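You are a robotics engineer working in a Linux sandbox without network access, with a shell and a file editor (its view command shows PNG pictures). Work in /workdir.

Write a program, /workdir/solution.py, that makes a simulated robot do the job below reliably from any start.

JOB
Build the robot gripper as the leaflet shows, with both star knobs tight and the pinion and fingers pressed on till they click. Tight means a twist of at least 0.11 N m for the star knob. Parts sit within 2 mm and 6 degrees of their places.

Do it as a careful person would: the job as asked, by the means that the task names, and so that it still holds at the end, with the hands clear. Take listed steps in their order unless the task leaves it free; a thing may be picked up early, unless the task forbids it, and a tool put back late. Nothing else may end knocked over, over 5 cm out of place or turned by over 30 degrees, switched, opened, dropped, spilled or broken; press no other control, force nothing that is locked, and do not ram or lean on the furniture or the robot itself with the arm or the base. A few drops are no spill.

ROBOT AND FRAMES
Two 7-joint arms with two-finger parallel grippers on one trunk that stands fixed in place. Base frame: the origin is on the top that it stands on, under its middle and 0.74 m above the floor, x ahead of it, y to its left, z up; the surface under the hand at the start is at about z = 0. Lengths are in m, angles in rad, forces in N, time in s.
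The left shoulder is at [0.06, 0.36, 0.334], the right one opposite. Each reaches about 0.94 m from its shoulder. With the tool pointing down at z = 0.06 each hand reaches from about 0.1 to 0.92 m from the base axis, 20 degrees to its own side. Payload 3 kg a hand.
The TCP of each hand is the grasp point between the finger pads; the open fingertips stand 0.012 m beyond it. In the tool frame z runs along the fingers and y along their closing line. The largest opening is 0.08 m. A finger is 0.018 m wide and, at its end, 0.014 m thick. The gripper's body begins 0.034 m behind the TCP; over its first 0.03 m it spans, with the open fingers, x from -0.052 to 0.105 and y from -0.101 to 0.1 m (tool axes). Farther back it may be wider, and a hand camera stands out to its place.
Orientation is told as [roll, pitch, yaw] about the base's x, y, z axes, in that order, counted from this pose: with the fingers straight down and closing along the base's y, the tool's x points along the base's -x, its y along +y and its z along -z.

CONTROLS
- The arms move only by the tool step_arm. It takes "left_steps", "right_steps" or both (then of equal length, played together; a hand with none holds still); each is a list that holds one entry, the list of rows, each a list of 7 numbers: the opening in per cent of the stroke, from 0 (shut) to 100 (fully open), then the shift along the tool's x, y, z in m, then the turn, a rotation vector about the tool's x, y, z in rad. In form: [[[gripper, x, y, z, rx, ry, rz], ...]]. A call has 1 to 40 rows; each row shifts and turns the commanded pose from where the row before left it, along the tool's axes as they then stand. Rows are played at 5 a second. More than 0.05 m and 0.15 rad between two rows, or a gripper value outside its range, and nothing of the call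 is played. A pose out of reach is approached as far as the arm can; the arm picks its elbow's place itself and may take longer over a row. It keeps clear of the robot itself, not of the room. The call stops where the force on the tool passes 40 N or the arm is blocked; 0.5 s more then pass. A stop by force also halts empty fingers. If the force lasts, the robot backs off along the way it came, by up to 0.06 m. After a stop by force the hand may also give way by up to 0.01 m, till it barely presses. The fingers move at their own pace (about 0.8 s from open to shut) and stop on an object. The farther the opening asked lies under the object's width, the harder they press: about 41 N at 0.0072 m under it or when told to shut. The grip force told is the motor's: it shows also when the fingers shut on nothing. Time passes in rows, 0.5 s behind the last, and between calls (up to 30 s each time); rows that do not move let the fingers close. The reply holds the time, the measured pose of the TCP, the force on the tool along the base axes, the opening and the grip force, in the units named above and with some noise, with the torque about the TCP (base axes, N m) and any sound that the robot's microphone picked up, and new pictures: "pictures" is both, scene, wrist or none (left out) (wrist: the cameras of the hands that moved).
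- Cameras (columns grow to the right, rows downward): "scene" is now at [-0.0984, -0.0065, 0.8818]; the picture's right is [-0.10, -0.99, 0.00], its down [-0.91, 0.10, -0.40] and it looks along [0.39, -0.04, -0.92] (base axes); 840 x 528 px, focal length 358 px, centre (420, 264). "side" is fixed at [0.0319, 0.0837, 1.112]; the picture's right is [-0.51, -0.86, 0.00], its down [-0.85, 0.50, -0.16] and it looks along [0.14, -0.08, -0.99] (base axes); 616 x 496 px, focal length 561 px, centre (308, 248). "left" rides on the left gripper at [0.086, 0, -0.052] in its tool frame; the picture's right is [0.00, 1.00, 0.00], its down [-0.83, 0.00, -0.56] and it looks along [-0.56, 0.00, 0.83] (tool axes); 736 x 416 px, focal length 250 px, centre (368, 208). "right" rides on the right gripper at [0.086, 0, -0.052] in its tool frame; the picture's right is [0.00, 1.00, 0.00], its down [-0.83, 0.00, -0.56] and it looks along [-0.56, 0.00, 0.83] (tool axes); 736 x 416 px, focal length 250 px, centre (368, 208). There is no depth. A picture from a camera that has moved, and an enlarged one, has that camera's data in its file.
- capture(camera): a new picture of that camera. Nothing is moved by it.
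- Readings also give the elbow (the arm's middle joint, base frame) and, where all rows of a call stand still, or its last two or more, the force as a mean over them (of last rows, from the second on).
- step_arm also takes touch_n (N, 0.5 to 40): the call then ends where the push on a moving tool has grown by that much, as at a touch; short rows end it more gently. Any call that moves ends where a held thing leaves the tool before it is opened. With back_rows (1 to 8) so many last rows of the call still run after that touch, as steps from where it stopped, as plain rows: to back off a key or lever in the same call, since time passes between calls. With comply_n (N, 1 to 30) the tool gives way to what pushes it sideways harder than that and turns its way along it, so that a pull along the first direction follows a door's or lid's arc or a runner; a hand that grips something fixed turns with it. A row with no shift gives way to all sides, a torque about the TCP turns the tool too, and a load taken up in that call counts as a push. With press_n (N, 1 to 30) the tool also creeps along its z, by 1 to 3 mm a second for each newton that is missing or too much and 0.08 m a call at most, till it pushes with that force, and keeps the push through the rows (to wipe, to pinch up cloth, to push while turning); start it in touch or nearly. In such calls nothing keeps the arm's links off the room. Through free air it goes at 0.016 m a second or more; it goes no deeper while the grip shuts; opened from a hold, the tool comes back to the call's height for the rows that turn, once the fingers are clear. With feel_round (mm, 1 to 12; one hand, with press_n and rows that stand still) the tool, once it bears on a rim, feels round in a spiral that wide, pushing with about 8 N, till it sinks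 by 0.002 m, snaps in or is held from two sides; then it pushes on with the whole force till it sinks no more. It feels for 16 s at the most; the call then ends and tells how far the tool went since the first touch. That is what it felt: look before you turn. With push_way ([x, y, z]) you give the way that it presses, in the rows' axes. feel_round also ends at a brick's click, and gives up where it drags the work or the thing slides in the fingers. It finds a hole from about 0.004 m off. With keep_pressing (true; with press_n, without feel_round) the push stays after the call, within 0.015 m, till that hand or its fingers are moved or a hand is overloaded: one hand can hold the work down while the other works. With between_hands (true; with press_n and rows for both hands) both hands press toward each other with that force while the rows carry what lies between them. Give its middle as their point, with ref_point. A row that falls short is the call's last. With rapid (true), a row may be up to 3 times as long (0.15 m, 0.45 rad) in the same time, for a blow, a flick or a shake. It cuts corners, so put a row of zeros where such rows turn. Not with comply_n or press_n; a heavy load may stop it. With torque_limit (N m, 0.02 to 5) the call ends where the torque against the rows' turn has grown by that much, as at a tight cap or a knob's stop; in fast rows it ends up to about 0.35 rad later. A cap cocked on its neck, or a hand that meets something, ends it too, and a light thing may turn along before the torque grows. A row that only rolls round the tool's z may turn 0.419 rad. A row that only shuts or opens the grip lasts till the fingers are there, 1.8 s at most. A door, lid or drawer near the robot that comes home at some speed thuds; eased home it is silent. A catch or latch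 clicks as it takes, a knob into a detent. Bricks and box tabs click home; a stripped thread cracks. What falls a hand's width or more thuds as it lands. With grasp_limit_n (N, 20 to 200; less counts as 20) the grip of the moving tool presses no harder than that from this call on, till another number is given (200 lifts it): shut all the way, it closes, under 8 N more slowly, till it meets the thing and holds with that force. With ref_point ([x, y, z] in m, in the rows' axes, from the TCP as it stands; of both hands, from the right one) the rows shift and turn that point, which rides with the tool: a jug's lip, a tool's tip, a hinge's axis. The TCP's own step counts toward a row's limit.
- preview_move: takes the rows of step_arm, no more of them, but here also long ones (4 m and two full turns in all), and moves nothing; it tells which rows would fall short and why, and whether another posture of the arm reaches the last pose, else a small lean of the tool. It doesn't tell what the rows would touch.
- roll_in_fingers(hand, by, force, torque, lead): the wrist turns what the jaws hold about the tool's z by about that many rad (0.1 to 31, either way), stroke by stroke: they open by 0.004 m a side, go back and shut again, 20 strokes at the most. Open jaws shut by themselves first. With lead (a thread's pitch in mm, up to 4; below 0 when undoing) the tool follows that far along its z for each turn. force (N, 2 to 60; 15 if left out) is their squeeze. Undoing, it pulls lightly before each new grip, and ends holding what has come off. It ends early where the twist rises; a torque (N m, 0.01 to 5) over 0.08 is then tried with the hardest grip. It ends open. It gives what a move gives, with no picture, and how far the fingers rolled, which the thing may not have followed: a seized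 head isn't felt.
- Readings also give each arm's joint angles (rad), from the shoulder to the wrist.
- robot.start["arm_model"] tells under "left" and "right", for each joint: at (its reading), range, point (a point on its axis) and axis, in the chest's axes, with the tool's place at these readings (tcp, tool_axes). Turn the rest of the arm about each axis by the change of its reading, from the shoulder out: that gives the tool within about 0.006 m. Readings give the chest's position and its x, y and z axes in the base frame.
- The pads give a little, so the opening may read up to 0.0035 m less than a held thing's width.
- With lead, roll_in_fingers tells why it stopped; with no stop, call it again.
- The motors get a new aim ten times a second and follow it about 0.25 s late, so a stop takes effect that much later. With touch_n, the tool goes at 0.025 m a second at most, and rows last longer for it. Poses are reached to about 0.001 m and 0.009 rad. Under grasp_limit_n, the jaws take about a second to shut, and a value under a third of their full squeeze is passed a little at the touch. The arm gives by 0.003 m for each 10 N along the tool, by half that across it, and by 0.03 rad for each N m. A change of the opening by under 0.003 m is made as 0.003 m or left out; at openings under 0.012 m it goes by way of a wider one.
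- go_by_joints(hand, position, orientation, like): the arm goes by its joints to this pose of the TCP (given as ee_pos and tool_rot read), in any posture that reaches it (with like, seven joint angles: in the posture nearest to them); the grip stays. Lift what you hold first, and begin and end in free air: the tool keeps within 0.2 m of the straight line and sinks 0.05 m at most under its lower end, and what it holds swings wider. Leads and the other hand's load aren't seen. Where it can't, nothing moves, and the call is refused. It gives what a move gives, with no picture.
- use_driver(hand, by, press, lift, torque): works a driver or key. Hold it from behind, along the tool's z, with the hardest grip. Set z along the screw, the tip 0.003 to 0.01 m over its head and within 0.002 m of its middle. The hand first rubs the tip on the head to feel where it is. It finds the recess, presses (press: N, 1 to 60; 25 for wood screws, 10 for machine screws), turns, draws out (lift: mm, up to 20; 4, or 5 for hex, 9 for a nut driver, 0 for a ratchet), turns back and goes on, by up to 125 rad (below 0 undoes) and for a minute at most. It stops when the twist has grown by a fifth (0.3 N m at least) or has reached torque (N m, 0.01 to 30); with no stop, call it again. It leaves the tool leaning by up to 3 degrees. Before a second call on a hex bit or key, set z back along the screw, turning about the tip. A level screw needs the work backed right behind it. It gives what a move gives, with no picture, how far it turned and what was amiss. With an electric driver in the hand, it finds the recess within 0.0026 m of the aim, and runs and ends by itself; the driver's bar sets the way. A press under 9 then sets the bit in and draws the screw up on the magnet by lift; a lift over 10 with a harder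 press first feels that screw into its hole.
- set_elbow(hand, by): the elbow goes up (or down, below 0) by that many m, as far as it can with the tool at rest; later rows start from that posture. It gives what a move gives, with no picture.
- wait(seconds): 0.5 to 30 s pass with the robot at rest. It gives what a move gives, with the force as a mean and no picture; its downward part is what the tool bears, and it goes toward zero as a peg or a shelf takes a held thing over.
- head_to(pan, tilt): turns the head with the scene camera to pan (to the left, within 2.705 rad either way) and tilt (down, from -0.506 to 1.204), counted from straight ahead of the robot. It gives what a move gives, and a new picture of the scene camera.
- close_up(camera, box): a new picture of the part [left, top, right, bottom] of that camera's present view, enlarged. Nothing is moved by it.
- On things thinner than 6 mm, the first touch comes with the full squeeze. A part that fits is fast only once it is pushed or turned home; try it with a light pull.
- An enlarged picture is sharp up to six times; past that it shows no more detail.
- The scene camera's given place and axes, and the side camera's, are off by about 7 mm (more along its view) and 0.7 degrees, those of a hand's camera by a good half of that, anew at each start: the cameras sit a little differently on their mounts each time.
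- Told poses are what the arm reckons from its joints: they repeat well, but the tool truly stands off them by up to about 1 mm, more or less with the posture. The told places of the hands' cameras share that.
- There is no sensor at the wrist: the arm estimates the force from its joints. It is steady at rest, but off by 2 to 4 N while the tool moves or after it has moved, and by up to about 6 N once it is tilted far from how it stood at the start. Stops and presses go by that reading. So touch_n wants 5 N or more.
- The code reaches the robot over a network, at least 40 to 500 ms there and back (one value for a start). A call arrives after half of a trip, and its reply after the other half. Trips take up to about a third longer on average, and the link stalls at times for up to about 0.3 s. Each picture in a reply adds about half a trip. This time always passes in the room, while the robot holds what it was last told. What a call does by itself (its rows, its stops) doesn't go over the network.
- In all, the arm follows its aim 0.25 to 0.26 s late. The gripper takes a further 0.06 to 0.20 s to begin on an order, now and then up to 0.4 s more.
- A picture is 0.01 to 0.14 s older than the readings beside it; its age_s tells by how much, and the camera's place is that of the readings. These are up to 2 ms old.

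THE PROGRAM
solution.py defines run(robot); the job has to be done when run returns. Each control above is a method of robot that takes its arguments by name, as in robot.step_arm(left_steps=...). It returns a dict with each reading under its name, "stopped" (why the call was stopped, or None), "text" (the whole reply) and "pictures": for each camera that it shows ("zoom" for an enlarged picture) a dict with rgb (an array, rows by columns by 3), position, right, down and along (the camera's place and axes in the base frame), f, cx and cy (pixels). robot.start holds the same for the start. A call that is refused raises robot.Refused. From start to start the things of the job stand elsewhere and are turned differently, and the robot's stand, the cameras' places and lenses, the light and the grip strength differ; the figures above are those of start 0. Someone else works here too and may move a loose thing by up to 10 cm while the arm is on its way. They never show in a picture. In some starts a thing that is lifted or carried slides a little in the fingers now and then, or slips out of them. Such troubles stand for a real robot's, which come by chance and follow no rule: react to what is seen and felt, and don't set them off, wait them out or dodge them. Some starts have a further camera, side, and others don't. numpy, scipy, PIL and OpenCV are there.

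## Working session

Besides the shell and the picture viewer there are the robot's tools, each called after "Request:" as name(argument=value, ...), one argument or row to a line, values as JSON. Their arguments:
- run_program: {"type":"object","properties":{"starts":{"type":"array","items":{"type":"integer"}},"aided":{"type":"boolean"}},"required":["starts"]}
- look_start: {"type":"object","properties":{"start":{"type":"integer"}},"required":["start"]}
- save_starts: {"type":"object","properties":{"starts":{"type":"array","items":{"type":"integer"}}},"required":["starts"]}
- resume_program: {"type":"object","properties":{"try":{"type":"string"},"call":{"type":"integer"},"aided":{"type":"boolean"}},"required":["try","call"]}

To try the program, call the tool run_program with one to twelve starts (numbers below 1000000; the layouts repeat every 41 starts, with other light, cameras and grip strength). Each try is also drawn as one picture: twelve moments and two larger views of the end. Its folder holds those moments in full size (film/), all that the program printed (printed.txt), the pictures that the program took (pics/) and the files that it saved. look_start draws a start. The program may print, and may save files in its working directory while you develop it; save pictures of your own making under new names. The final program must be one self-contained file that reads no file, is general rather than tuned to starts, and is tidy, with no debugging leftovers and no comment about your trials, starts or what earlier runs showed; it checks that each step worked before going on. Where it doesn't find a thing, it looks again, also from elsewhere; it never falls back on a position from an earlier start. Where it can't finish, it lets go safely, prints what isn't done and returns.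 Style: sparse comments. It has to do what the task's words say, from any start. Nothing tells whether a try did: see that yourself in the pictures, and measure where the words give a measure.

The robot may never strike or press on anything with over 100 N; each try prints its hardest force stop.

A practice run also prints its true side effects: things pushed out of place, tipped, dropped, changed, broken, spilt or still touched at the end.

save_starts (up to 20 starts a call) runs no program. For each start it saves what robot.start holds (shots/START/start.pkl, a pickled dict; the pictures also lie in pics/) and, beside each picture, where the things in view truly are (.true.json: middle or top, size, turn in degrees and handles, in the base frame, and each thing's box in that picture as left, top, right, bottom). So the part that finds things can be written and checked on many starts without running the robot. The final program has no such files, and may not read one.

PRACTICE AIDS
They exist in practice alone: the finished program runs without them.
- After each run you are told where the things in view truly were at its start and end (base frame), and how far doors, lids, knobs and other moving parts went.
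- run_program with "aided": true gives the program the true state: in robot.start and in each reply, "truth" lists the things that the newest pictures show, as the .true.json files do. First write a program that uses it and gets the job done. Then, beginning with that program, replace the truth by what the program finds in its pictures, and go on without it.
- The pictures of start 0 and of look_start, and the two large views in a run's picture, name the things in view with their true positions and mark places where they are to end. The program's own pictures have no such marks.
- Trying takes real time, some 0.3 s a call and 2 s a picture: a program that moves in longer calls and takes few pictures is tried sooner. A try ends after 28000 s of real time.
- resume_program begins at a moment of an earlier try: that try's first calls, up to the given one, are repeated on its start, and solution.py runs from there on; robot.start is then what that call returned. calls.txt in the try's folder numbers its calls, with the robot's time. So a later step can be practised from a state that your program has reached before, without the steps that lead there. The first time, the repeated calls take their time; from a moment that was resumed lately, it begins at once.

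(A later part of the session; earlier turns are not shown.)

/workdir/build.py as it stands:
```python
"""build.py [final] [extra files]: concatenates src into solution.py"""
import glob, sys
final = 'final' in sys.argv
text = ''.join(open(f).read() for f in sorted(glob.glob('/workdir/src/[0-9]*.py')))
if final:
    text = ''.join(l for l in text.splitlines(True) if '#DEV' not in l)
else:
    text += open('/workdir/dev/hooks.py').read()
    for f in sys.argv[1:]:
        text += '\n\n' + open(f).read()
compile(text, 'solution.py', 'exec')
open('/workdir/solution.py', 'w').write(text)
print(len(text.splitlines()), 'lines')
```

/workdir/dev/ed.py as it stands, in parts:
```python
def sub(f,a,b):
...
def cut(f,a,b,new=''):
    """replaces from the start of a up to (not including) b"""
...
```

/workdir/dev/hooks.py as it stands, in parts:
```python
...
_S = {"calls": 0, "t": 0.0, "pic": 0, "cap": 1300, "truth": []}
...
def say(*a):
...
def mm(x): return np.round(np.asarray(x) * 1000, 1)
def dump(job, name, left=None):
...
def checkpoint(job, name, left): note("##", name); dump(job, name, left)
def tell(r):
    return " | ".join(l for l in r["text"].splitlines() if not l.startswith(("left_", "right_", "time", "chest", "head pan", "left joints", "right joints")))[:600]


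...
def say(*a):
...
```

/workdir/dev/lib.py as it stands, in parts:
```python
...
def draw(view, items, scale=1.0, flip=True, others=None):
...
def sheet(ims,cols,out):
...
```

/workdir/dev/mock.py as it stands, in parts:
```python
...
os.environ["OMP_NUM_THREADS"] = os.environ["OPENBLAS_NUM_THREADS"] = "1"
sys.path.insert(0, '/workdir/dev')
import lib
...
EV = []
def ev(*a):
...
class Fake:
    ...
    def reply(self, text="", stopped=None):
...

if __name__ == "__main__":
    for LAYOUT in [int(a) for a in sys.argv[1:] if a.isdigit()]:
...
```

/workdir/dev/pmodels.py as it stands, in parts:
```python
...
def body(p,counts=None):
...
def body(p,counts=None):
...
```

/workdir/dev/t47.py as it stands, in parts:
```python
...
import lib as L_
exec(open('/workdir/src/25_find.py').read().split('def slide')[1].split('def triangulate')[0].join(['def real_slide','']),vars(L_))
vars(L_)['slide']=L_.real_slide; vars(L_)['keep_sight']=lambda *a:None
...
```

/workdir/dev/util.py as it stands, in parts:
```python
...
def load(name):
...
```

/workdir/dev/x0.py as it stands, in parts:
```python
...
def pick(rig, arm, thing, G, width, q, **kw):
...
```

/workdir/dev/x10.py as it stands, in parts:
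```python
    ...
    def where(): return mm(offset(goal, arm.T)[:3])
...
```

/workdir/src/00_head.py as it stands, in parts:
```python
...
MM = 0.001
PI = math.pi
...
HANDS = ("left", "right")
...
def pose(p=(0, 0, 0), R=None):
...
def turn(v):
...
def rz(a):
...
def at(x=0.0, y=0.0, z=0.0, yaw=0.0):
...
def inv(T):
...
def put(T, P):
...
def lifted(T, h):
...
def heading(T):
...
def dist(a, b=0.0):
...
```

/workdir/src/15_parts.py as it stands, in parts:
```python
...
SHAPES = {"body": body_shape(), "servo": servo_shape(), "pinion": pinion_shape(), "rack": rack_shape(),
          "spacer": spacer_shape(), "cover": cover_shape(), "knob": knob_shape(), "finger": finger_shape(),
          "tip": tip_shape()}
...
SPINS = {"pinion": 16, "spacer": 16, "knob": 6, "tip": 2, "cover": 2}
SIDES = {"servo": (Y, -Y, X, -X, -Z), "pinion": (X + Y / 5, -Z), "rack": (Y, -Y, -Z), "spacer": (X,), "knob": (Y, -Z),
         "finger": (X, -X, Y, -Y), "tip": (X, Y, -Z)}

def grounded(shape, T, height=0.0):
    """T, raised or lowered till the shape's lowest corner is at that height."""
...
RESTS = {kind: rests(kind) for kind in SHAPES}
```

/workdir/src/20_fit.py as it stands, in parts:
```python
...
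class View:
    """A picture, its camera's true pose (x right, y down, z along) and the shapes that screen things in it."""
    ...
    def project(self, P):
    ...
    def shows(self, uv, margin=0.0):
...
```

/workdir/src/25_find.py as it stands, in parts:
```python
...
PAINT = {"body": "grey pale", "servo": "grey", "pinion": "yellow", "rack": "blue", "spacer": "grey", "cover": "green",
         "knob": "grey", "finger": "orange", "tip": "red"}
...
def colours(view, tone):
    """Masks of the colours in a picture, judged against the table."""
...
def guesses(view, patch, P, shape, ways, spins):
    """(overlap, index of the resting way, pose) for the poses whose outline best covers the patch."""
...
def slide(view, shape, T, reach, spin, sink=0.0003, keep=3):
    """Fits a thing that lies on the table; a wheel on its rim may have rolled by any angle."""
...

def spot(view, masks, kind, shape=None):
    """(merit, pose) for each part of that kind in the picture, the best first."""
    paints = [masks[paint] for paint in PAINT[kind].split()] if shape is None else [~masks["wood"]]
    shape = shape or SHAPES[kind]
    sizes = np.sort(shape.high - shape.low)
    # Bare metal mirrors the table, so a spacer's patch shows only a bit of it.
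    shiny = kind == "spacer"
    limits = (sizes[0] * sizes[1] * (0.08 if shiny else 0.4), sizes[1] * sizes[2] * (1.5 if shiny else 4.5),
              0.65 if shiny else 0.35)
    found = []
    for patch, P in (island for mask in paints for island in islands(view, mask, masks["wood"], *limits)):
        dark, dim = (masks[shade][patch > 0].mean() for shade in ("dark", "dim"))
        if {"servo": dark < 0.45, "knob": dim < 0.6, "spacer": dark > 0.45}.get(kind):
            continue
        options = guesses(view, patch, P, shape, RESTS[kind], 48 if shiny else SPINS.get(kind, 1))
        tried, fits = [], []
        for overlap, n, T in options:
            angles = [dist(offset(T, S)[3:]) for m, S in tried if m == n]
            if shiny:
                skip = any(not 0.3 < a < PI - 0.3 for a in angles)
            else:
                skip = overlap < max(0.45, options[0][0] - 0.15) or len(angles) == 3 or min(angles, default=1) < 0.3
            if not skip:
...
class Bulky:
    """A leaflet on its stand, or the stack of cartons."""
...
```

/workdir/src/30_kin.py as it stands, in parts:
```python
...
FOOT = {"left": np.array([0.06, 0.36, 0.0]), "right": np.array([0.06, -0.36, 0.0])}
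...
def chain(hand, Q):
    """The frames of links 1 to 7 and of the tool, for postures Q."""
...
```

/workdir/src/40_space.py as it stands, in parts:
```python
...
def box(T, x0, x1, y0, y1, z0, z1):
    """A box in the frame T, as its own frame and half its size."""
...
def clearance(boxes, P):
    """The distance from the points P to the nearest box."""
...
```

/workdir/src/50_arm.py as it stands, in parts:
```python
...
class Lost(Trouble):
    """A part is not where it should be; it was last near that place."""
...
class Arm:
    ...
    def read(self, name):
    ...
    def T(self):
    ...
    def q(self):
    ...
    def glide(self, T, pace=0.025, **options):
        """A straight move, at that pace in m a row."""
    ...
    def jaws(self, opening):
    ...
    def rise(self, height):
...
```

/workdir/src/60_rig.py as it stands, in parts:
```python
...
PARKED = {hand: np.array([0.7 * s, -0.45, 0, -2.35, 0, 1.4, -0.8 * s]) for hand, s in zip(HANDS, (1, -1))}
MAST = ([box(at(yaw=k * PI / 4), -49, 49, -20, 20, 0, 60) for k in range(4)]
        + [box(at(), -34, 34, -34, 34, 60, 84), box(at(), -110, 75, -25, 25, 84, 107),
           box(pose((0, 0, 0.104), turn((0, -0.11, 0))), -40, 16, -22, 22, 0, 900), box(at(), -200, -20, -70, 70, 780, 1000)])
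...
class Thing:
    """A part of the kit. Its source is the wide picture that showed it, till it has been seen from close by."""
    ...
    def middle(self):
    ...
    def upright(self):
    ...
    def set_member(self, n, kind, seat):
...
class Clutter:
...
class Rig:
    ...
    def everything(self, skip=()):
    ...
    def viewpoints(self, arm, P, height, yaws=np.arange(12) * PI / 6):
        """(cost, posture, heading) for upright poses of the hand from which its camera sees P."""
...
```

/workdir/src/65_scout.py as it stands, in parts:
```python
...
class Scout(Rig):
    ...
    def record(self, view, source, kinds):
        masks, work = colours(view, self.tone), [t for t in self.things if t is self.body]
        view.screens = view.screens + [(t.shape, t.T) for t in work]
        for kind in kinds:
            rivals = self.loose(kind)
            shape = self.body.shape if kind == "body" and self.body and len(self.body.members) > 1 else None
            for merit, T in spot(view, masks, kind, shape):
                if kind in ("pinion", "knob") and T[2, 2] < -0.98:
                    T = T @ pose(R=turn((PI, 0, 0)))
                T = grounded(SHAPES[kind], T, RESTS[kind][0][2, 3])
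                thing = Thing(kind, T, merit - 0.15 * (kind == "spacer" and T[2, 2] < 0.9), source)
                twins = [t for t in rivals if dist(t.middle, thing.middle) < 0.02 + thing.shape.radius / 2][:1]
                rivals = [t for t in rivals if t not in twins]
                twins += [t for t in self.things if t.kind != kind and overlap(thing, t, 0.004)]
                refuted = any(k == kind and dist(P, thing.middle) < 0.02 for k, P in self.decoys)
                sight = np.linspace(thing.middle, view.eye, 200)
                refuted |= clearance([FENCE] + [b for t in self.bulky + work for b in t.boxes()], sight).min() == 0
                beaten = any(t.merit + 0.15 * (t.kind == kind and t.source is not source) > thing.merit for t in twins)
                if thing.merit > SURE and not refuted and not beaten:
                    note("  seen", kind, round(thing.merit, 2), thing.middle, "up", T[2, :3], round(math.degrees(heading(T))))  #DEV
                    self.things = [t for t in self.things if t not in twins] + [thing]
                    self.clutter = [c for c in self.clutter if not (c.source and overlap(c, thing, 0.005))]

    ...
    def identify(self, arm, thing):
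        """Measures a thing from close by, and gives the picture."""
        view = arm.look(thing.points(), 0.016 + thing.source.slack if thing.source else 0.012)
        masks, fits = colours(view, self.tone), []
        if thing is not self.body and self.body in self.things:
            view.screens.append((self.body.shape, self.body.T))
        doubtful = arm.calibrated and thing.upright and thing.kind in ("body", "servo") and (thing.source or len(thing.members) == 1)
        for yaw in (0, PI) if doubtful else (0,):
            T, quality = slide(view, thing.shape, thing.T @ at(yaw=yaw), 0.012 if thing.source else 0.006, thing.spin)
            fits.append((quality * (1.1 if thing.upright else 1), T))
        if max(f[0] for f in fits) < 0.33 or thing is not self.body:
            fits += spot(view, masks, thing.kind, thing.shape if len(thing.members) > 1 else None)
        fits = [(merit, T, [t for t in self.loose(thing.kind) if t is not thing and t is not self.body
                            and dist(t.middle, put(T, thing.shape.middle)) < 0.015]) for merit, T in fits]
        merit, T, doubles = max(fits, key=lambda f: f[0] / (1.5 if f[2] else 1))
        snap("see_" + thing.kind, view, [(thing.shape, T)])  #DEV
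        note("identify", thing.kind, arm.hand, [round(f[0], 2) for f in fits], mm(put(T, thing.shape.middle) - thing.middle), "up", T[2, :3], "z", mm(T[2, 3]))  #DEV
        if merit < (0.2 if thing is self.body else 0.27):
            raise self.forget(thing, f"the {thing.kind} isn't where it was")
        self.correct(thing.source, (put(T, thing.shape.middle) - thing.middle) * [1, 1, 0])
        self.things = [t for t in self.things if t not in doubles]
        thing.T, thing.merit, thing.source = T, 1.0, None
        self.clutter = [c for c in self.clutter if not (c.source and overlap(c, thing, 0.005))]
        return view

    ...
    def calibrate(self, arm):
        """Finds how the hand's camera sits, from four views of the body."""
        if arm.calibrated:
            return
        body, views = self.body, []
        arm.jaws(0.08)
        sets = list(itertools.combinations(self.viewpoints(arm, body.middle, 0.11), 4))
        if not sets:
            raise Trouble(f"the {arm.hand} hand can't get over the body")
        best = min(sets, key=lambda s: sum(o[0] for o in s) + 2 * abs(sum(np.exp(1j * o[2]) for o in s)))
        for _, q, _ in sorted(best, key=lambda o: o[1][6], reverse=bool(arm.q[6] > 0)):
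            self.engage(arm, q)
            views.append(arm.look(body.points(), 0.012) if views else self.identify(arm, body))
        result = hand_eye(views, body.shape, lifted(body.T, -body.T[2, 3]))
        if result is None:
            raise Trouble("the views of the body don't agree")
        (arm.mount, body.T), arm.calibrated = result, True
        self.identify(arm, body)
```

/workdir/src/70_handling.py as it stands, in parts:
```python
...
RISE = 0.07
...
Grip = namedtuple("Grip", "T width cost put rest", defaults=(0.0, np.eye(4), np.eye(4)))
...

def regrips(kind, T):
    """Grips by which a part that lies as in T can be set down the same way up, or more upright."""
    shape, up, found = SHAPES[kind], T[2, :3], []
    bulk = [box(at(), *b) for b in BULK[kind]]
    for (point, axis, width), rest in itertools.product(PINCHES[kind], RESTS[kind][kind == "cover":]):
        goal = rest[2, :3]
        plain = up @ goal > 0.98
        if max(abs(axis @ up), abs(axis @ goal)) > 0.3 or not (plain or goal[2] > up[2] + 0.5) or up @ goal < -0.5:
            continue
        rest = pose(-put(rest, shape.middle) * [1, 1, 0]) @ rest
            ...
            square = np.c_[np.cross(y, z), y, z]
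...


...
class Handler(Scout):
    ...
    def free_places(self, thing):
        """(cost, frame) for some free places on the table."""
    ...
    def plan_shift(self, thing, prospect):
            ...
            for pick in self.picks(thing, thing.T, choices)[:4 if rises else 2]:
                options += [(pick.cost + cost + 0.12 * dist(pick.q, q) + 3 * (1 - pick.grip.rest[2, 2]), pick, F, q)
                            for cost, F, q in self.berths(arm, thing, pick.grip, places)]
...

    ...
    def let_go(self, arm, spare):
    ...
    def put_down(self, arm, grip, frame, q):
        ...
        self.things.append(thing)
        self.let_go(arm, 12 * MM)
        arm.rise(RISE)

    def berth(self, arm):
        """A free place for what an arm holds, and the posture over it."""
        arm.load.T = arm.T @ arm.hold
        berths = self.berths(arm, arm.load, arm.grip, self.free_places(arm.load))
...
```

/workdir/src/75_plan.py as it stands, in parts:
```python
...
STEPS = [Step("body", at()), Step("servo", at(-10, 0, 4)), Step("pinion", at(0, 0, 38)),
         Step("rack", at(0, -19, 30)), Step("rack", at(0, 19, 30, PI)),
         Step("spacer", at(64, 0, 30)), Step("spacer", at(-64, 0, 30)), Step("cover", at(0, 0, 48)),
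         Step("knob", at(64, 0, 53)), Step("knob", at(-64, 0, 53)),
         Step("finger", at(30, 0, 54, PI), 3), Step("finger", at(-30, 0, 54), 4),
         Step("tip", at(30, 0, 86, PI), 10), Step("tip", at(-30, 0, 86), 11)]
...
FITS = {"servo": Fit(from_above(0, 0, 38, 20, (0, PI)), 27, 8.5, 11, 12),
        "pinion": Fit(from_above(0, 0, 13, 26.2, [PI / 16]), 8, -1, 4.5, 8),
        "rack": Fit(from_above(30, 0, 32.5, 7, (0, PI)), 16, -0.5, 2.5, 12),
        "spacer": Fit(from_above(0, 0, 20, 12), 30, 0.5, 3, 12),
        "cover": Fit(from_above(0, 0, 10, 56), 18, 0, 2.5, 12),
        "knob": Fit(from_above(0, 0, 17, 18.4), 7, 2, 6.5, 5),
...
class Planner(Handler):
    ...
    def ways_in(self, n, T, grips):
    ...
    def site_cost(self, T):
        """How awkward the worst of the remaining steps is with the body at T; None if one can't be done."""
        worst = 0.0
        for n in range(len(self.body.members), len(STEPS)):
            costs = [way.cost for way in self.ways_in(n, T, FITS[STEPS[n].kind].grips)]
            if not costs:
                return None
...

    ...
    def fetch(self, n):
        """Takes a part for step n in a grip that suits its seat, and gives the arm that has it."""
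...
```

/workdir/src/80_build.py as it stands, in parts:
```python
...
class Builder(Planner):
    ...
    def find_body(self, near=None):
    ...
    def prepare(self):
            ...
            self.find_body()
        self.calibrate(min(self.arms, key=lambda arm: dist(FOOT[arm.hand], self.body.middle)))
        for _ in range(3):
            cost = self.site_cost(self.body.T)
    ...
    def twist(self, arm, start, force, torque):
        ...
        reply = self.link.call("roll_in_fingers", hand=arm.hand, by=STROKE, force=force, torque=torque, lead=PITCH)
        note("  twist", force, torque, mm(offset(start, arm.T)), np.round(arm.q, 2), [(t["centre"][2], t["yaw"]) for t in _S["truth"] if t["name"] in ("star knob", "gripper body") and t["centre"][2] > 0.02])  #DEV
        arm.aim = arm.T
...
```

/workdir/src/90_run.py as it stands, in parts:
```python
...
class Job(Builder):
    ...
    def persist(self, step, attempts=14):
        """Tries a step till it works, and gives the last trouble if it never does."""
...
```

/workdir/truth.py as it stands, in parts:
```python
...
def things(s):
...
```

```bash
cd /workdir && cat dev/ed.py && cp -r src old/src_034 2>/dev/null; cat > dev/mc.py <<'EOF'
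"""Monte Carlo of scattered parts in the mock. usage: mc.py [-v] seed0 seed1"""
from mock import *
import mock, copy, pickle
CACHE = '/workdir/dev/sites.pkl'
def sites():
    if os.path.exists(CACHE): return pickle.load(open(CACHE, 'rb'))
    out = {}
    for s in range(41):
        mock.LAYOUT = s; Fake.held = {}; job = Job(Fake(s))
        try: job.persist(job.prepare)
        except SystemError as e: print(s, e); continue
        out[s] = dict(things=[(t.kind, t.T) for t in job.things], walls=[(t.T, t.size) for t in job.walls],
                      bulky=[(t.kind, t.T) for t in job.bulky], clutter=[(t.T, t.size) for t in job.clutter])
        print(s, flush=True)
    pickle.dump(out, open(CACHE, 'wb')); return out
FEET = [box(pose(FOOT[h]), -150, 72, -70, 70, 0, 140) for h in HANDS]
def build(seed, S):
    rng = np.random.default_rng(seed); s = sorted(S)[seed % len(S)]; st = S[s]
    mock.LAYOUT = s; Fake.held = {}; job = Job(Fake(s))
    for a in job.arms: job.link.robot.q[a.hand] = PARKED[a.hand].copy(); job.link.robot.aim[a.hand] = chain(a.hand, PARKED[a.hand])[7]; a.calibrated = True
    job.link.now = job.link.robot.reply()
    for a in job.arms: a.aim = a.T
    job.things = [Thing(k, T) for k, T in st['things']]
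    job.walls = [Clutter(*w) for w in st['walls']]; job.clutter = [Clutter(*w) for w in st['clutter']]
    job.bulky = [Bulky(k, (*T[:2, 3], heading(T))) for k, T in st['bulky']]
    job.find_body()
    n = int(rng.choice([1, 2, 3, 3, 4, 4, 5, 6, 7, 8, 9, 10, 10, 11, 11, 12, 13]))
    for k in range(1, n):
        c = job.loose(STEPS[k].kind)
        if c:
            t = c[rng.integers(len(c))]; job.things.remove(t)
            if t.kind == 'cover': job.clutter.append(Clutter(lifted(t.T, -t.T[2, 3]), (0.072, 0.072, 0.012)))
        job.body.set_member(k, STEPS[k].kind, STEPS[k].seat)
    kind = STEPS[n].kind; c = job.loose(kind)
    if not c: return None
    thing = c[rng.integers(len(c))]
    for t in c:
        if t is not thing and STEPS[n - 1].kind != kind: t.kind_hidden = True
    slip = rng.random() < 0.7
    if kind == 'cover':
        job.clutter.append(Clutter(lifted(thing.T, -thing.T[2, 3]), (0.072, 0.072, 0.012))); slip = True
    rests = RESTS[kind][kind == 'cover':]
    R = pose(R=rz(rng.uniform(0, 2 * PI))) @ rests[rng.integers(len(rests))] if slip else thing.T.copy()
    origin = thing.middle if rng.random() < 0.6 else job.free_places(thing)[0][1][:3, 3]
    R[:2, 3] += origin[:2] - put(R, thing.shape.middle)[:2]
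    boxes = MAST + FEET + [b for t in job.everything([thing]) for b in t.boxes()]
    P = put(R, thing.shape.P[::7]); free = lambda d: clearance(boxes, P + d).min() > (0.001 if slip else 0.008)
    for _ in range(50):
        way = rz(rng.uniform(0, 2 * PI)) @ X; L = rng.uniform(0.03, 0.16 if slip else 0.1)
        steps = np.arange(0.0, L, 0.002); ok = [free(way * k) for k in steps]
        if not any(ok): continue
        first = ok.index(True); last = ok.index(False, first) - 1 if False in ok[first:] else len(ok) - 1
        if last < len(ok) - 1: last = max(first, last - int(rng.integers(0, 10)) * (rng.random() < 0.6))
        if (P + way * steps[last])[:, 0].min() > -0.04: break
    else: return None
    thing.T = pose(way * steps[last]) @ R
    return job, n, thing, s
def trial(seed, S):
    b = build(seed, S)
    if not b: return
    job, n, thing, s = b; EV.clear(); t0 = time.process_time(); where = thing.middle.copy(); up = thing.T[2, :3].copy()
    mates = [t for t in job.loose(thing.kind) if t is not thing]
    loose = job.loose
    job.loose = lambda kind: [t for t in loose(kind) if t not in mates]
    def search(kind, near=None):
        if thing not in job.things and thing not in [a.load for a in job.arms]: job.things.append(thing)
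    job.search = search
    try: trouble = job.persist(lambda: job.fetch(n), 3)
    except SystemError as e: trouble = e
    near = min([(float(clearance(t.boxes(), where)), t.kind) for t in job.everything([thing])] + [(float(clearance(MAST, where)), 'mast'), (float(clearance(FEET, where)), 'foot')])
    print('FAIL' if trouble else 'ok', seed, f'L{s} n{n}', thing.kind, np.round(where[:2], 3), 'up', np.round(up, 1), f'{near[1]}{near[0]*1000:.0f}', f'{time.process_time()-t0:.0f}s', '|', ' | '.join(e[:60] for e in EV[:8]), flush=True)
_drag = Job.drag
def drag(self, thing, *a):
    before = thing.middle; r = _drag(self, thing, *a); ev('drag', r, mm(dist(thing.middle, before))); return r
Job.drag = drag
if __name__ == '__main__':
    S = sites(); a = [int(x) for x in sys.argv[1:] if x.isdigit()]
    for seed in (range(a[0], a[1]) if '-r' in sys.argv else a): trial(seed, S)
EOF
python - <<'EOF'
import sys; sys.path.insert(0,'/workdir/dev')
from ed import *
sub('70_handling', "+ 3 * (1 - pick.grip.rest[2, 2])", "+ 10 * (1 - pick.grip.rest[2, 2])")
EOF
grep -n "10 \* (1 - pick" src/70_handling.py; cd dev; timeout 560 python mc.py 0 2>&1 | tail -3
```

```text
def sub(f,a,b):
    f='/workdir/'+f; s=open(f).read(); assert s.count(a)==1,(f,s.count(a),a); open(f,'w').write(s.replace(a,b))
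def cut(f,a,b,new=''):
    """replaces from the start of a up to (not including) b"""
    f='/workdir/'+f; s=open(f).read(); assert s.count(a)==1,(f,s.count(a),a); i=s.index(a); j=s.index(b,i+1) if b else len(s)
    open(f,'w').write(s[:i]+new+s[j:])
34
35
36Traceback (most recent call last):
  File "<stdin>", line 3, in <module>
  File "/workdir/dev/ed.py", line 2, in sub
    f='/workdir/'+f; s=open(f).read(); assert s.count(a)==1,(f,s.count(a),a); open(f,'w').write(s.replace(a,b))
                       ~~~~^^^
FileNotFoundError: [Errno 2] No such file or directory: '/workdir/70_handling'
```

```bash
cd /workdir && ls dev/mc.py dev/sites* 2>&1; pgrep -af "python" | head; python - <<'EOF'
import sys; sys.path.insert(0,'/workdir/dev')
from ed import *
s=open('/workdir/src/70_handling.py').read()
if "+ 3 * (1 - pick.grip.rest[2, 2])" in s:
    sub('src/70_handling.py', "+ 3 * (1 - pick.grip.rest[2, 2])", "+ 10 * (1 - pick.grip.rest[2, 2])")
cut('dev/mc.py', "CACHE = ", "FEET = ", '''def sites(layouts=None):
    out = {}
    for s in layouts or range(41):
        f = f'/workdir/dev/sites/{s}.pkl'
        if not os.path.exists(f) and layouts:
            mock.LAYOUT = s; Fake.held = {}; job = Job(Fake(s))
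            job.persist(job.prepare)
            pickle.dump(dict(things=[(t.kind, t.T) for t in job.things], walls=[(t.T, t.size) for t in job.walls],
                             bulky=[(t.kind, t.T) for t in job.bulky], clutter=[(t.T, t.size) for t in job.clutter]), open(f, 'wb'))
        if os.path.exists(f): out[s] = pickle.load(open(f, 'rb'))
    return out
''')
EOF
grep -n "10 \* (1 - pick" src/70_handling.py; mkdir -p dev/sites; cd dev; (nohup python -c "import mc; mc.sites(list(range(0,41,2)))" > /tmp/s0.txt 2>&1 &) ; (nohup python -c "import mc; mc.sites(list(range(1,41,2)))" > /tmp/s1.txt 2>&1 &); sleep 2; echo started
```

```text
ls: cannot access 'dev/sites*': No such file or directory
dev/mc.py
160:                options += [(pick.cost + cost + 0.12 * dist(pick.q, q) + 10 * (1 - pick.grip.rest[2, 2]), pick, F, q)
started
```

```bash
cd /workdir && python - <<'EOF'
import sys; sys.path.insert(0,'/workdir/dev')
from ed import *
sub('src/15_parts.py', '''SIDES = {"servo": (Y, -Y, X, -X, -Z), "pinion": (X + Y / 5, -Z), "rack": (Y, -Y, -Z), "spacer": (X,), "knob": (Y, -Z),
         "finger": (X, -X, Y, -Y), "tip": (X, Y, -Z)}''', '''SIDES = {"body": (Y, -Y), "servo": (Y, -Y, X, -X, -Z), "pinion": (X + Y / 5, -Z), "rack": (Y, -Y, -Z), "spacer": (X,),
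         "knob": (Y, -Z), "finger": (X, -X, Y, -Y), "tip": (X, Y, -Z)}''')
sub('src/25_find.py', '''def spot(view, masks, kind, shape=None):
    """(merit, pose) for each part of that kind in the picture, the best first."""
    paints = [masks[paint] for paint in PAINT[kind].split()] if shape is None else [~masks["wood"]]
''', '''def spot(view, masks, kind, shape=None, upright=False):
    """(merit, pose) for each part of that kind in the picture, the best first."""
    paints = [masks[paint] for paint in PAINT[kind].split()] if shape is None else [~masks["wood"]]
    ways = RESTS[kind][:1] if upright or shape else RESTS[kind]
''')
sub('src/25_find.py', "options = guesses(view, patch, P, shape, RESTS[kind], 48", "options = guesses(view, patch, P, shape, ways, 48")
sub('src/65_scout.py', "for merit, T in spot(view, masks, kind, shape):", 'for merit, T in spot(view, masks, kind, shape, kind == "body" and not self.body):')
sub('src/65_scout.py', '''        body, views = self.body, []
        arm.jaws(0.08)
        sets = list(itertools.combinations(self.viewpoints(arm, body.middle, 0.11), 4))
        if not sets:
''', '''        body, views = self.body, []
        arm.jaws(0.08)
        sets = list(itertools.combinations(self.viewpoints(arm, body.middle, 0.11), 4))
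        if not sets or not body.upright:
''')
sub('src/70_handling.py', '''def regrips(kind, T):
    """Grips by which a part that lies as in T can be set down the same way up, or more upright."""
    shape, up, found = SHAPES[kind], T[2, :3], []
''', '''def cants(T):
    """Grips by which the body is tilted off its side, so far that it sinks on its foot when let go."""
    s, found = np.sign(T[2, 1]), []
    leaning = grounded(SHAPES["body"], pose(Y * -9 * MM * s, turn(X * 0.84 * s)))
    for x, tilt, y in itertools.product((0, 25, -25), np.radians((0, 15, -15, 30, -30)), (Z, -Z)):
        z = turn(Z * tilt) @ Y * -s
        G = pose(np.array([x, 22 * s, 18.5]) * MM, np.c_[np.cross(y, z), y, z])
        found.append(Grip(G, 37 * MM, abs(tilt) + abs(x) / 100, leaning))
    return found


def regrips(kind, T):
    """Grips by which a part that lies as in T can be set down the same way up, or more upright."""
    if kind == "body" and T[2, 2] < 0.5:
        return cants(T)
    shape, up, found = SHAPES[kind], T[2, :3], []
''')
sub('src/70_handling.py', '''        self.let_go(arm, 12 * MM)
        arm.rise(RISE)

    def berth(''', '''        self.let_go(arm, 12 * MM)
        if abs(arm.T[2, 1]) > 0.5:
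            arm.glide(arm.aim @ at(z=-30), 0.004)
        arm.rise(RISE)

    def berth(''')
sub('src/75_plan.py', '''        worst = 0.0
        for n in range(len(self.body.members), len(STEPS)):
            costs = [way.cost for way in self.ways_in(n, T, FITS[STEPS[n].kind].grips)]
            if not costs:''', '''        worst = 0.0
        for n in range(len(self.body.members), len(STEPS)):
            costs = [way.cost for way in self.ways_in(n, T, FITS[STEPS[n].kind].grips)]
            if not costs or T[2, 2] < 0.98:''')
sub('src/80_build.py', '''        self.calibrate(min(self.arms, key=lambda arm: dist(FOOT[arm.hand], self.body.middle)))
''', '''        self.calibrate(min(self.arms, key=lambda arm: (not arm.calibrated, dist(FOOT[arm.hand], self.body.middle))))
''')
EOF
cat /tmp/s0.txt /tmp/s1.txt; ls dev/sites | wc -l; ls runs/034_start79/pics | sed -n 40,90p | grep png | tr '\n' ' '; cat dev/util.py
```

```text
8
031_zoom.png 035_zoom.png 037_zoom.png 038_zoom.png 046_zoom.png 049_zoom.png 051_zoom.png 057_scene.png 058_zoom.png 059_zoom.png 060_zoom.png 061_zoom.png 062_zoom.png 064_zoom.png 065_zoom.png 072_zoom.png 081_left.png 082_zoom.png 086_scene.png 087_zoom.png 088_zoom.png 089_zoom.png 090_zoom.png 091_zoom.png 092_zoom.png 093_zoom.png import json, cv2, numpy as np
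def load(name):
    c=json.load(open(name+'.json'))
    for k in('position','right','down','along'): c[k]=np.array(c[k])
    c['rgb']=cv2.imread(name+'.png')[...,::-1].copy()
    return c
```

```bash
cd /workdir/dev && cat > t50.py <<'EOF'
from st import *
import lib
st=pickle.load(open('../runs/034_start79/c0057_trouble.state','rb'))
print([ (t['centre'],t['yaw'],t['tilt']) for t in st['truth'] if t['name']=='gripper body'])
ims=[]
for f in sorted(glob.glob('../runs/034_start79/pics/*.png')):
    n=int(os.path.basename(f)[:3])
    if not 52<=n<=100: continue
    p=load(f[:-4]); c=json.load(open(f[:-4]+'.json'))
    mount=np.zeros(6)
    v=View(p,mount)
    if not v.shows(v.project(np.array([0.034,-0.15,0.03])),10): continue
    r=spot(v,colours(v,st['tone']),'body')
    print(os.path.basename(f),round(p['f']),[(round(m,2),np.round(put(T,SHAPES['body'].middle),3),np.round(T[2,:3],1),round(math.degrees(heading(T)))) for m,T in r])
    ims.append(cv2.resize(draw(v,[(SHAPES['body'],T) for m,T in r],flip=False),(630,380)))
sheet(ims[:6],3,'/workdir/v/m.png')
EOF
python t50.py
```

```text
[([0.034, -0.15, 0.028], 83.0, 90)]
057_scene.png 363 [(np.float64(0.97), array([ 0.043, -0.139,  0.031]), array([0., 0., 1.]), 90), (np.float64(0.91), array([ 0.03 , -0.135,  0.028]), array([0., 1., 0.]), -105)]
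060_zoom.png 1256 [(np.float64(0.96), array([ 0.027, -0.135,  0.028]), array([0., 1., 0.]), -105), (np.float64(0.9), array([-0.014,  0.014,  0.031]), array([0., 0., 1.]), 0)]
072_zoom.png 267 [(np.float64(0.85), array([ 0.049, -0.148,  0.031]), array([0., 0., 1.]), 75)]
081_left.png 250 []
082_zoom.png 472 [(np.float64(0.71), array([ 0.046, -0.158,  0.031]), array([0., 0., 1.]), 90)]
086_scene.png 363 [(np.float64(0.97), array([ 0.043, -0.139,  0.031]), array([0., 0., 1.]), 90), (np.float64(0.91), array([ 0.03 , -0.135,  0.028]), array([0., 1., 0.]), -105)]
089_zoom.png 1256 [(np.float64(0.96), array([ 0.027, -0.135,  0.028]), array([0., 1., 0.]), -105), (np.float64(0.9), array([-0.014,  0.014,  0.031]), array([0., 0., 1.]), 0)]
098_zoom.png 266 [(np.float64(0.86), array([ 0.05 , -0.148,  0.031]), array([0., 0., 1.]), 75), (np.float64(0.82), array([ 0.063, -0.143,  0.028]), array([0., 1., 0.]), 90)]
```

View /workdir/v/m.png

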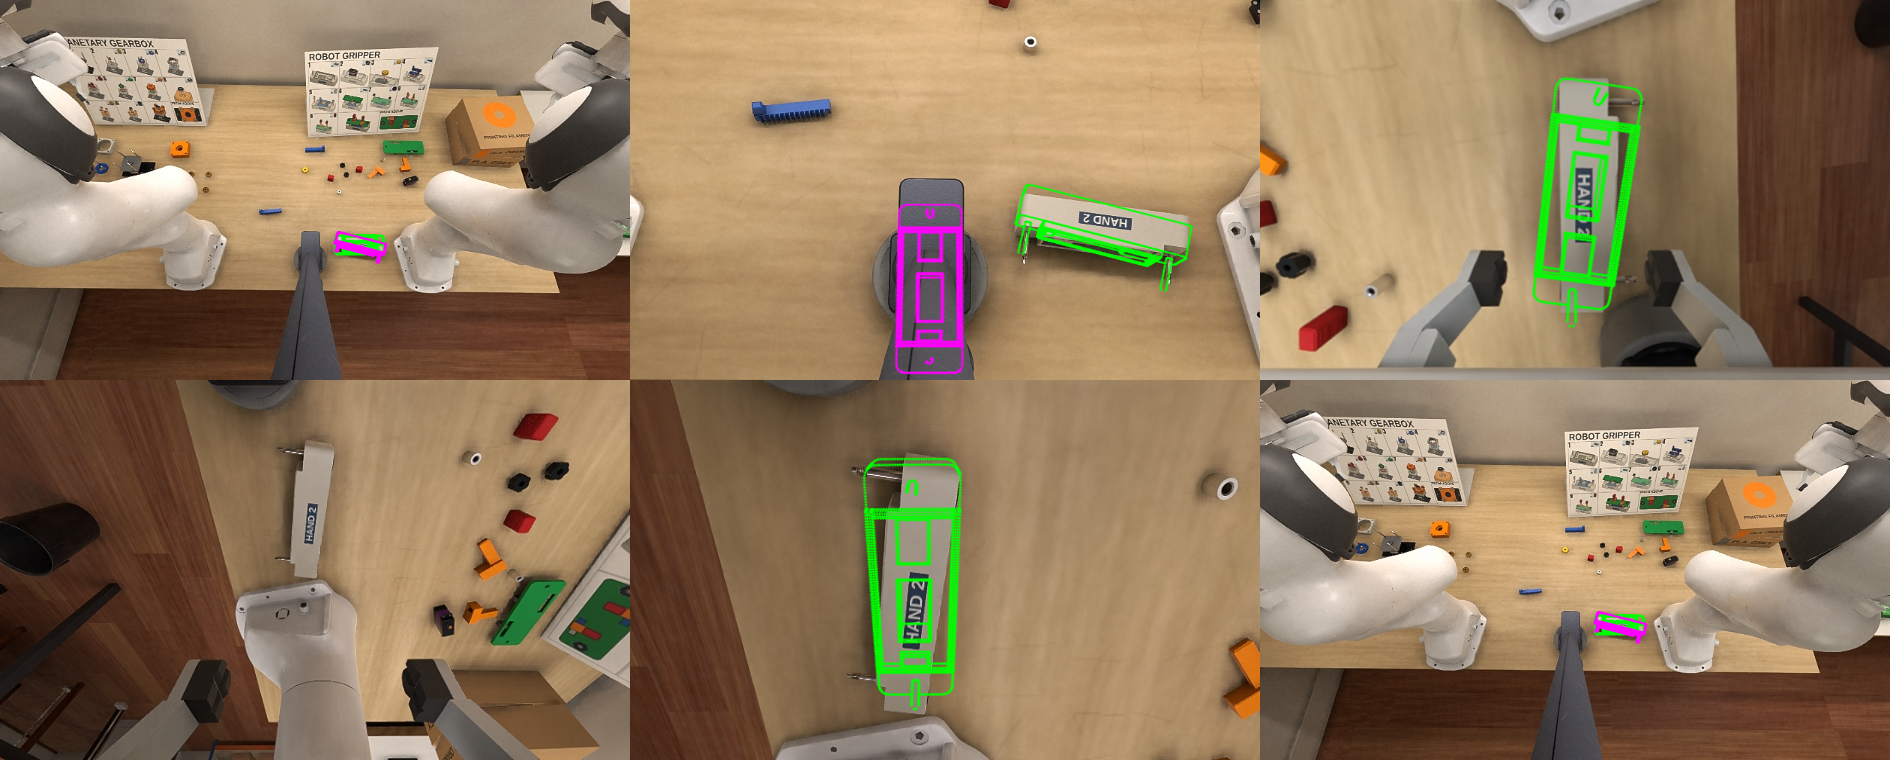

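```bash
cd /workdir/dev && sed -i 's/^from st import \*/from lib import *; import os/' t50.py && python t50.py
```

```text
[([0.034, -0.15, 0.028], 83.0, 90)]
057_scene.png 363 [(np.float64(0.56), array([ 0.026, -0.136,  0.027]), array([ 0., -1.,  0.]), 82)]
060_zoom.png 1256 [(np.float64(0.47), array([ 0.026, -0.135,  0.029]), array([ 0., -1.,  0.]), 82), (np.float64(0.2), array([-0.008,  0.011,  0.031]), array([0., 0., 1.]), 180)]
072_zoom.png 267 [(np.float64(0.29), array([ 0.064, -0.148,  0.028]), array([0., 1., 0.]), 83)]
081_left.png 250 []
082_zoom.png 472 [(np.float64(0.22), array([ 0.033, -0.154,  0.03 ]), array([0., 1., 0.]), -97), (np.float64(0.2), array([ 0.062, -0.166,  0.028]), array([ 0., -1.,  0.]), -97)]
086_scene.png 363 [(np.float64(0.56), array([ 0.026, -0.136,  0.027]), array([ 0., -1.,  0.]), 82)]
089_zoom.png 1256 [(np.float64(0.47), array([ 0.026, -0.135,  0.029]), array([ 0., -1.,  0.]), 82), (np.float64(0.2), array([-0.008,  0.011,  0.031]), array([0., 0., 1.]), 180)]
098_zoom.png 266 [(np.float64(0.29), array([ 0.065, -0.148,  0.028]), array([0., 1., 0.]), 83)]
```

View /workdir/v/m.png

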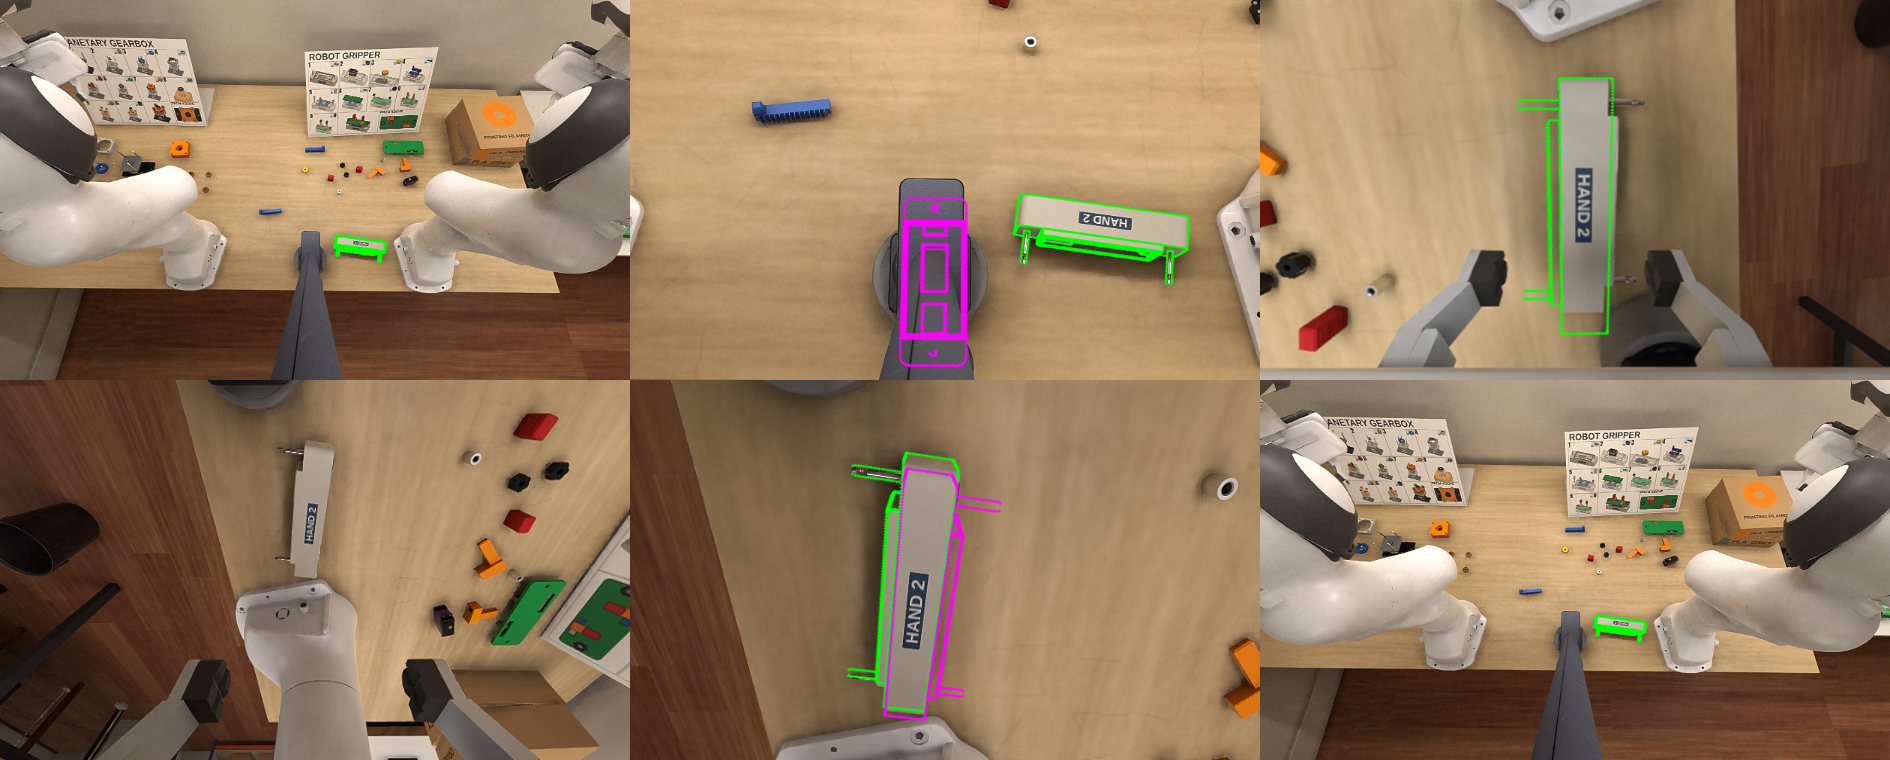

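```bash
cd /workdir && python - <<'EOF'
import sys; sys.path.insert(0,'/workdir/dev')
from ed import *
sub('src/65_scout.py', '''        doubtful = arm.calibrated and thing.upright and thing.kind in ("body", "servo") and (thing.source or len(thing.members) == 1)
        for yaw in (0, PI) if doubtful else (0,):
            T, quality = slide(view, thing.shape, thing.T @ at(yaw=yaw), 0.012 if thing.source else 0.006, thing.spin)
''', '''        options = [thing.T]
        if arm.calibrated and thing.kind in ("body", "servo") and (thing.source or len(thing.members) == 1):
            hub = pose(put(thing.T, (0, 0, 0.015)))
            options.append(hub @ at(yaw=PI) @ inv(hub) @ thing.T)
        for T in options:
            T, quality = slide(view, thing.shape, T, 0.012 if thing.source else 0.006, thing.spin)
''')
EOF
cat dev/resume.py dev/x8.py; ls dev/sites | wc -l
```

```text
"""resume.py statefile [extra.py]: builds a solution that goes on from a checkpoint"""
import sys, base64, subprocess, os
f=sys.argv[1]; n=int(os.path.basename(f)[1:5])
open('/workdir/dev/xres.py','w').write(f'''import base64
STATE = pickle.loads(base64.b64decode({base64.b64encode(open(f,"rb").read())!r}))
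_S["calls"] = {n}
_run = run
def run(robot):
    robot.start = dict(STATE["now"], pictures={{}})
    _run(robot)
''')
subprocess.run(['python','/workdir/build.py','/workdir/dev/xres.py']+sys.argv[2:])
print('resume at call',n)
_S["cap"] = 3000
_tasks = resumed
def resumed(job, tasks): return _tasks(job, tasks)[:3]
17
```

```bash
cd /workdir && cat > dev/resume.py <<'EOF'
"""resume.py statefile [extra.py] [LEFT=n] [TASKS=k] [LOST=(kind,(x,y,z))]: builds a solution that goes on from a checkpoint"""
import sys, base64, subprocess, os
f=sys.argv[1]; n=int(os.path.basename(f)[1:5])
opts='\n'.join(a for a in sys.argv[2:] if '=' in a)
open('/workdir/dev/xres.py','w').write(f'''import base64
STATE = pickle.loads(base64.b64decode({base64.b64encode(open(f,"rb").read())!r}))
_S["calls"] = {n}
LEFT, TASKS, LOST = STATE["left"], 99, None
{opts}
STATE["left"] = LEFT
_tasks = resumed
def resumed(job, tasks):
    tasks = _tasks(job, tasks)[:TASKS]
    if LOST:
        job.body = job.body or Thing("body", np.eye(4))
        first, todo = tasks[0][1], [Lost("resumed", LOST[0], np.array(LOST[1], float))]
        def step():
            if todo: raise todo.pop()
            first()
        tasks[0] = (tasks[0][0], step)
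    return tasks
_run = run
def run(robot):
    robot.start = dict(STATE["now"], pictures={{}})
    _run(robot)
''')
subprocess.run(['python','/workdir/build.py','/workdir/dev/xres.py']+[a for a in sys.argv[2:] if '=' not in a])
print('resume at call',n)
EOF
python - <<'EOF'
import sys; sys.path.insert(0,'/workdir/dev')
from ed import *
sub('dev/hooks.py', '''def tell(r):''', '''_whole = run
def run(robot):
    try: _whole(robot)
    except SystemError as e: say("CUT OFF", e)
def tell(r):''')
EOF
python dev/resume.py runs/034_start79/c0041_trouble.state LEFT=16 TASKS=2 "LOST=('body',(0.1,-0.17,0))"; sed -n 40,43p runs/034_start79/calls.txt
```

```text
2570 lines
resume at call 41
40 86.9 s close_up
41 88.5 s step_arm
42 90.0 s step_arm
43 93.0 s go_by_joints
```

Request:
resume_program(
  try="034_start79",
  call=41,
  aided=true,
)

```text
start 79: the program ran to its end; ended at 283 s after 114 calls; force stops 0; side effects: none; picture: runs/035_start79/film.png
truly, at the start (base frame, m): gripper body middle [0.101, -0.168, 0.03], turned 72.0 degrees; servo middle [0.282, -0.342, 0.021], turned 108.0 degrees; slotted cover middle [0.425, -0.335, 0.015], turned -90.0 degrees; toothed rack middle [0.411, -0.01, 0.018], turned -87.0 degrees; spacer middle [0.372, -0.254, 0.009], turned 20.0 degrees; finger tip middle [0.291, -0.066, 0.014], turned -18.0 degrees; toothed rack middle [0.162, 0.134, 0.018], turned 97.0 degrees; spacer middle [0.237, -0.095, 0.009], turned -89.0 degrees; finger tip middle [0.327, -0.167, 0.014], turned -1.0 degrees; pinion middle [0.326, 0.024, 0.004], turned -136.0 degrees; star knob middle [0.346, -0.109, 0.007], turned -89.0 degrees; gripper finger middle [0.311, -0.227, 0.007], turned 133.0 degrees; star knob middle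 [0.307, -0.122, 0.007], turned 10.0 degrees; gripper finger middle [0.355, -0.329, 0.007], turned 6.0 degrees; leaflet middle [0.581, -0.186, 0.133], turned -85.0 degrees; carton of orange filament middle [0.46, -0.626, 0.105], turned -85.0 degrees
truly, at the end (base frame, m): gripper body middle [0.241, 0.063, 0.03], turned -88.0 degrees; servo middle [0.241, 0.073, 0.025], turned -88.0 degrees; slotted cover middle [0.425, -0.335, 0.015], turned -90.0 degrees; toothed rack middle [0.411, -0.01, 0.018], turned -87.0 degrees; spacer middle [0.372, -0.254, 0.009], turned 20.0 degrees; finger tip middle [0.291, -0.066, 0.014], turned -18.0 degrees; toothed rack middle [0.162, 0.134, 0.018], turned 97.0 degrees; spacer middle [0.237, -0.095, 0.009], turned -89.0 degrees; finger tip middle [0.327, -0.167, 0.014], turned -1.0 degrees; pinion middle [0.326, 0.024, 0.004], turned -136.0 degrees; star knob middle [0.346, -0.109, 0.007], turned -89.0 degrees; gripper finger middle [0.311, -0.227, 0.007], turned 133.0 degrees; star knob middle [0.307, -0.122, 0.007], turned 10.0 degrees; gripper finger middle [0.355, -0.329, 0.007], turned 6.0 degrees; carton of orange filament middle [0.46, -0.626, 0.105], turned -85.0 degrees; carton of grey filament middle [0.46, -0.62, 0.035], turned -92.0 degrees
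[43] Lost('resumed')
[117] ("the servo doesn't go in")
The gripper is built.
```

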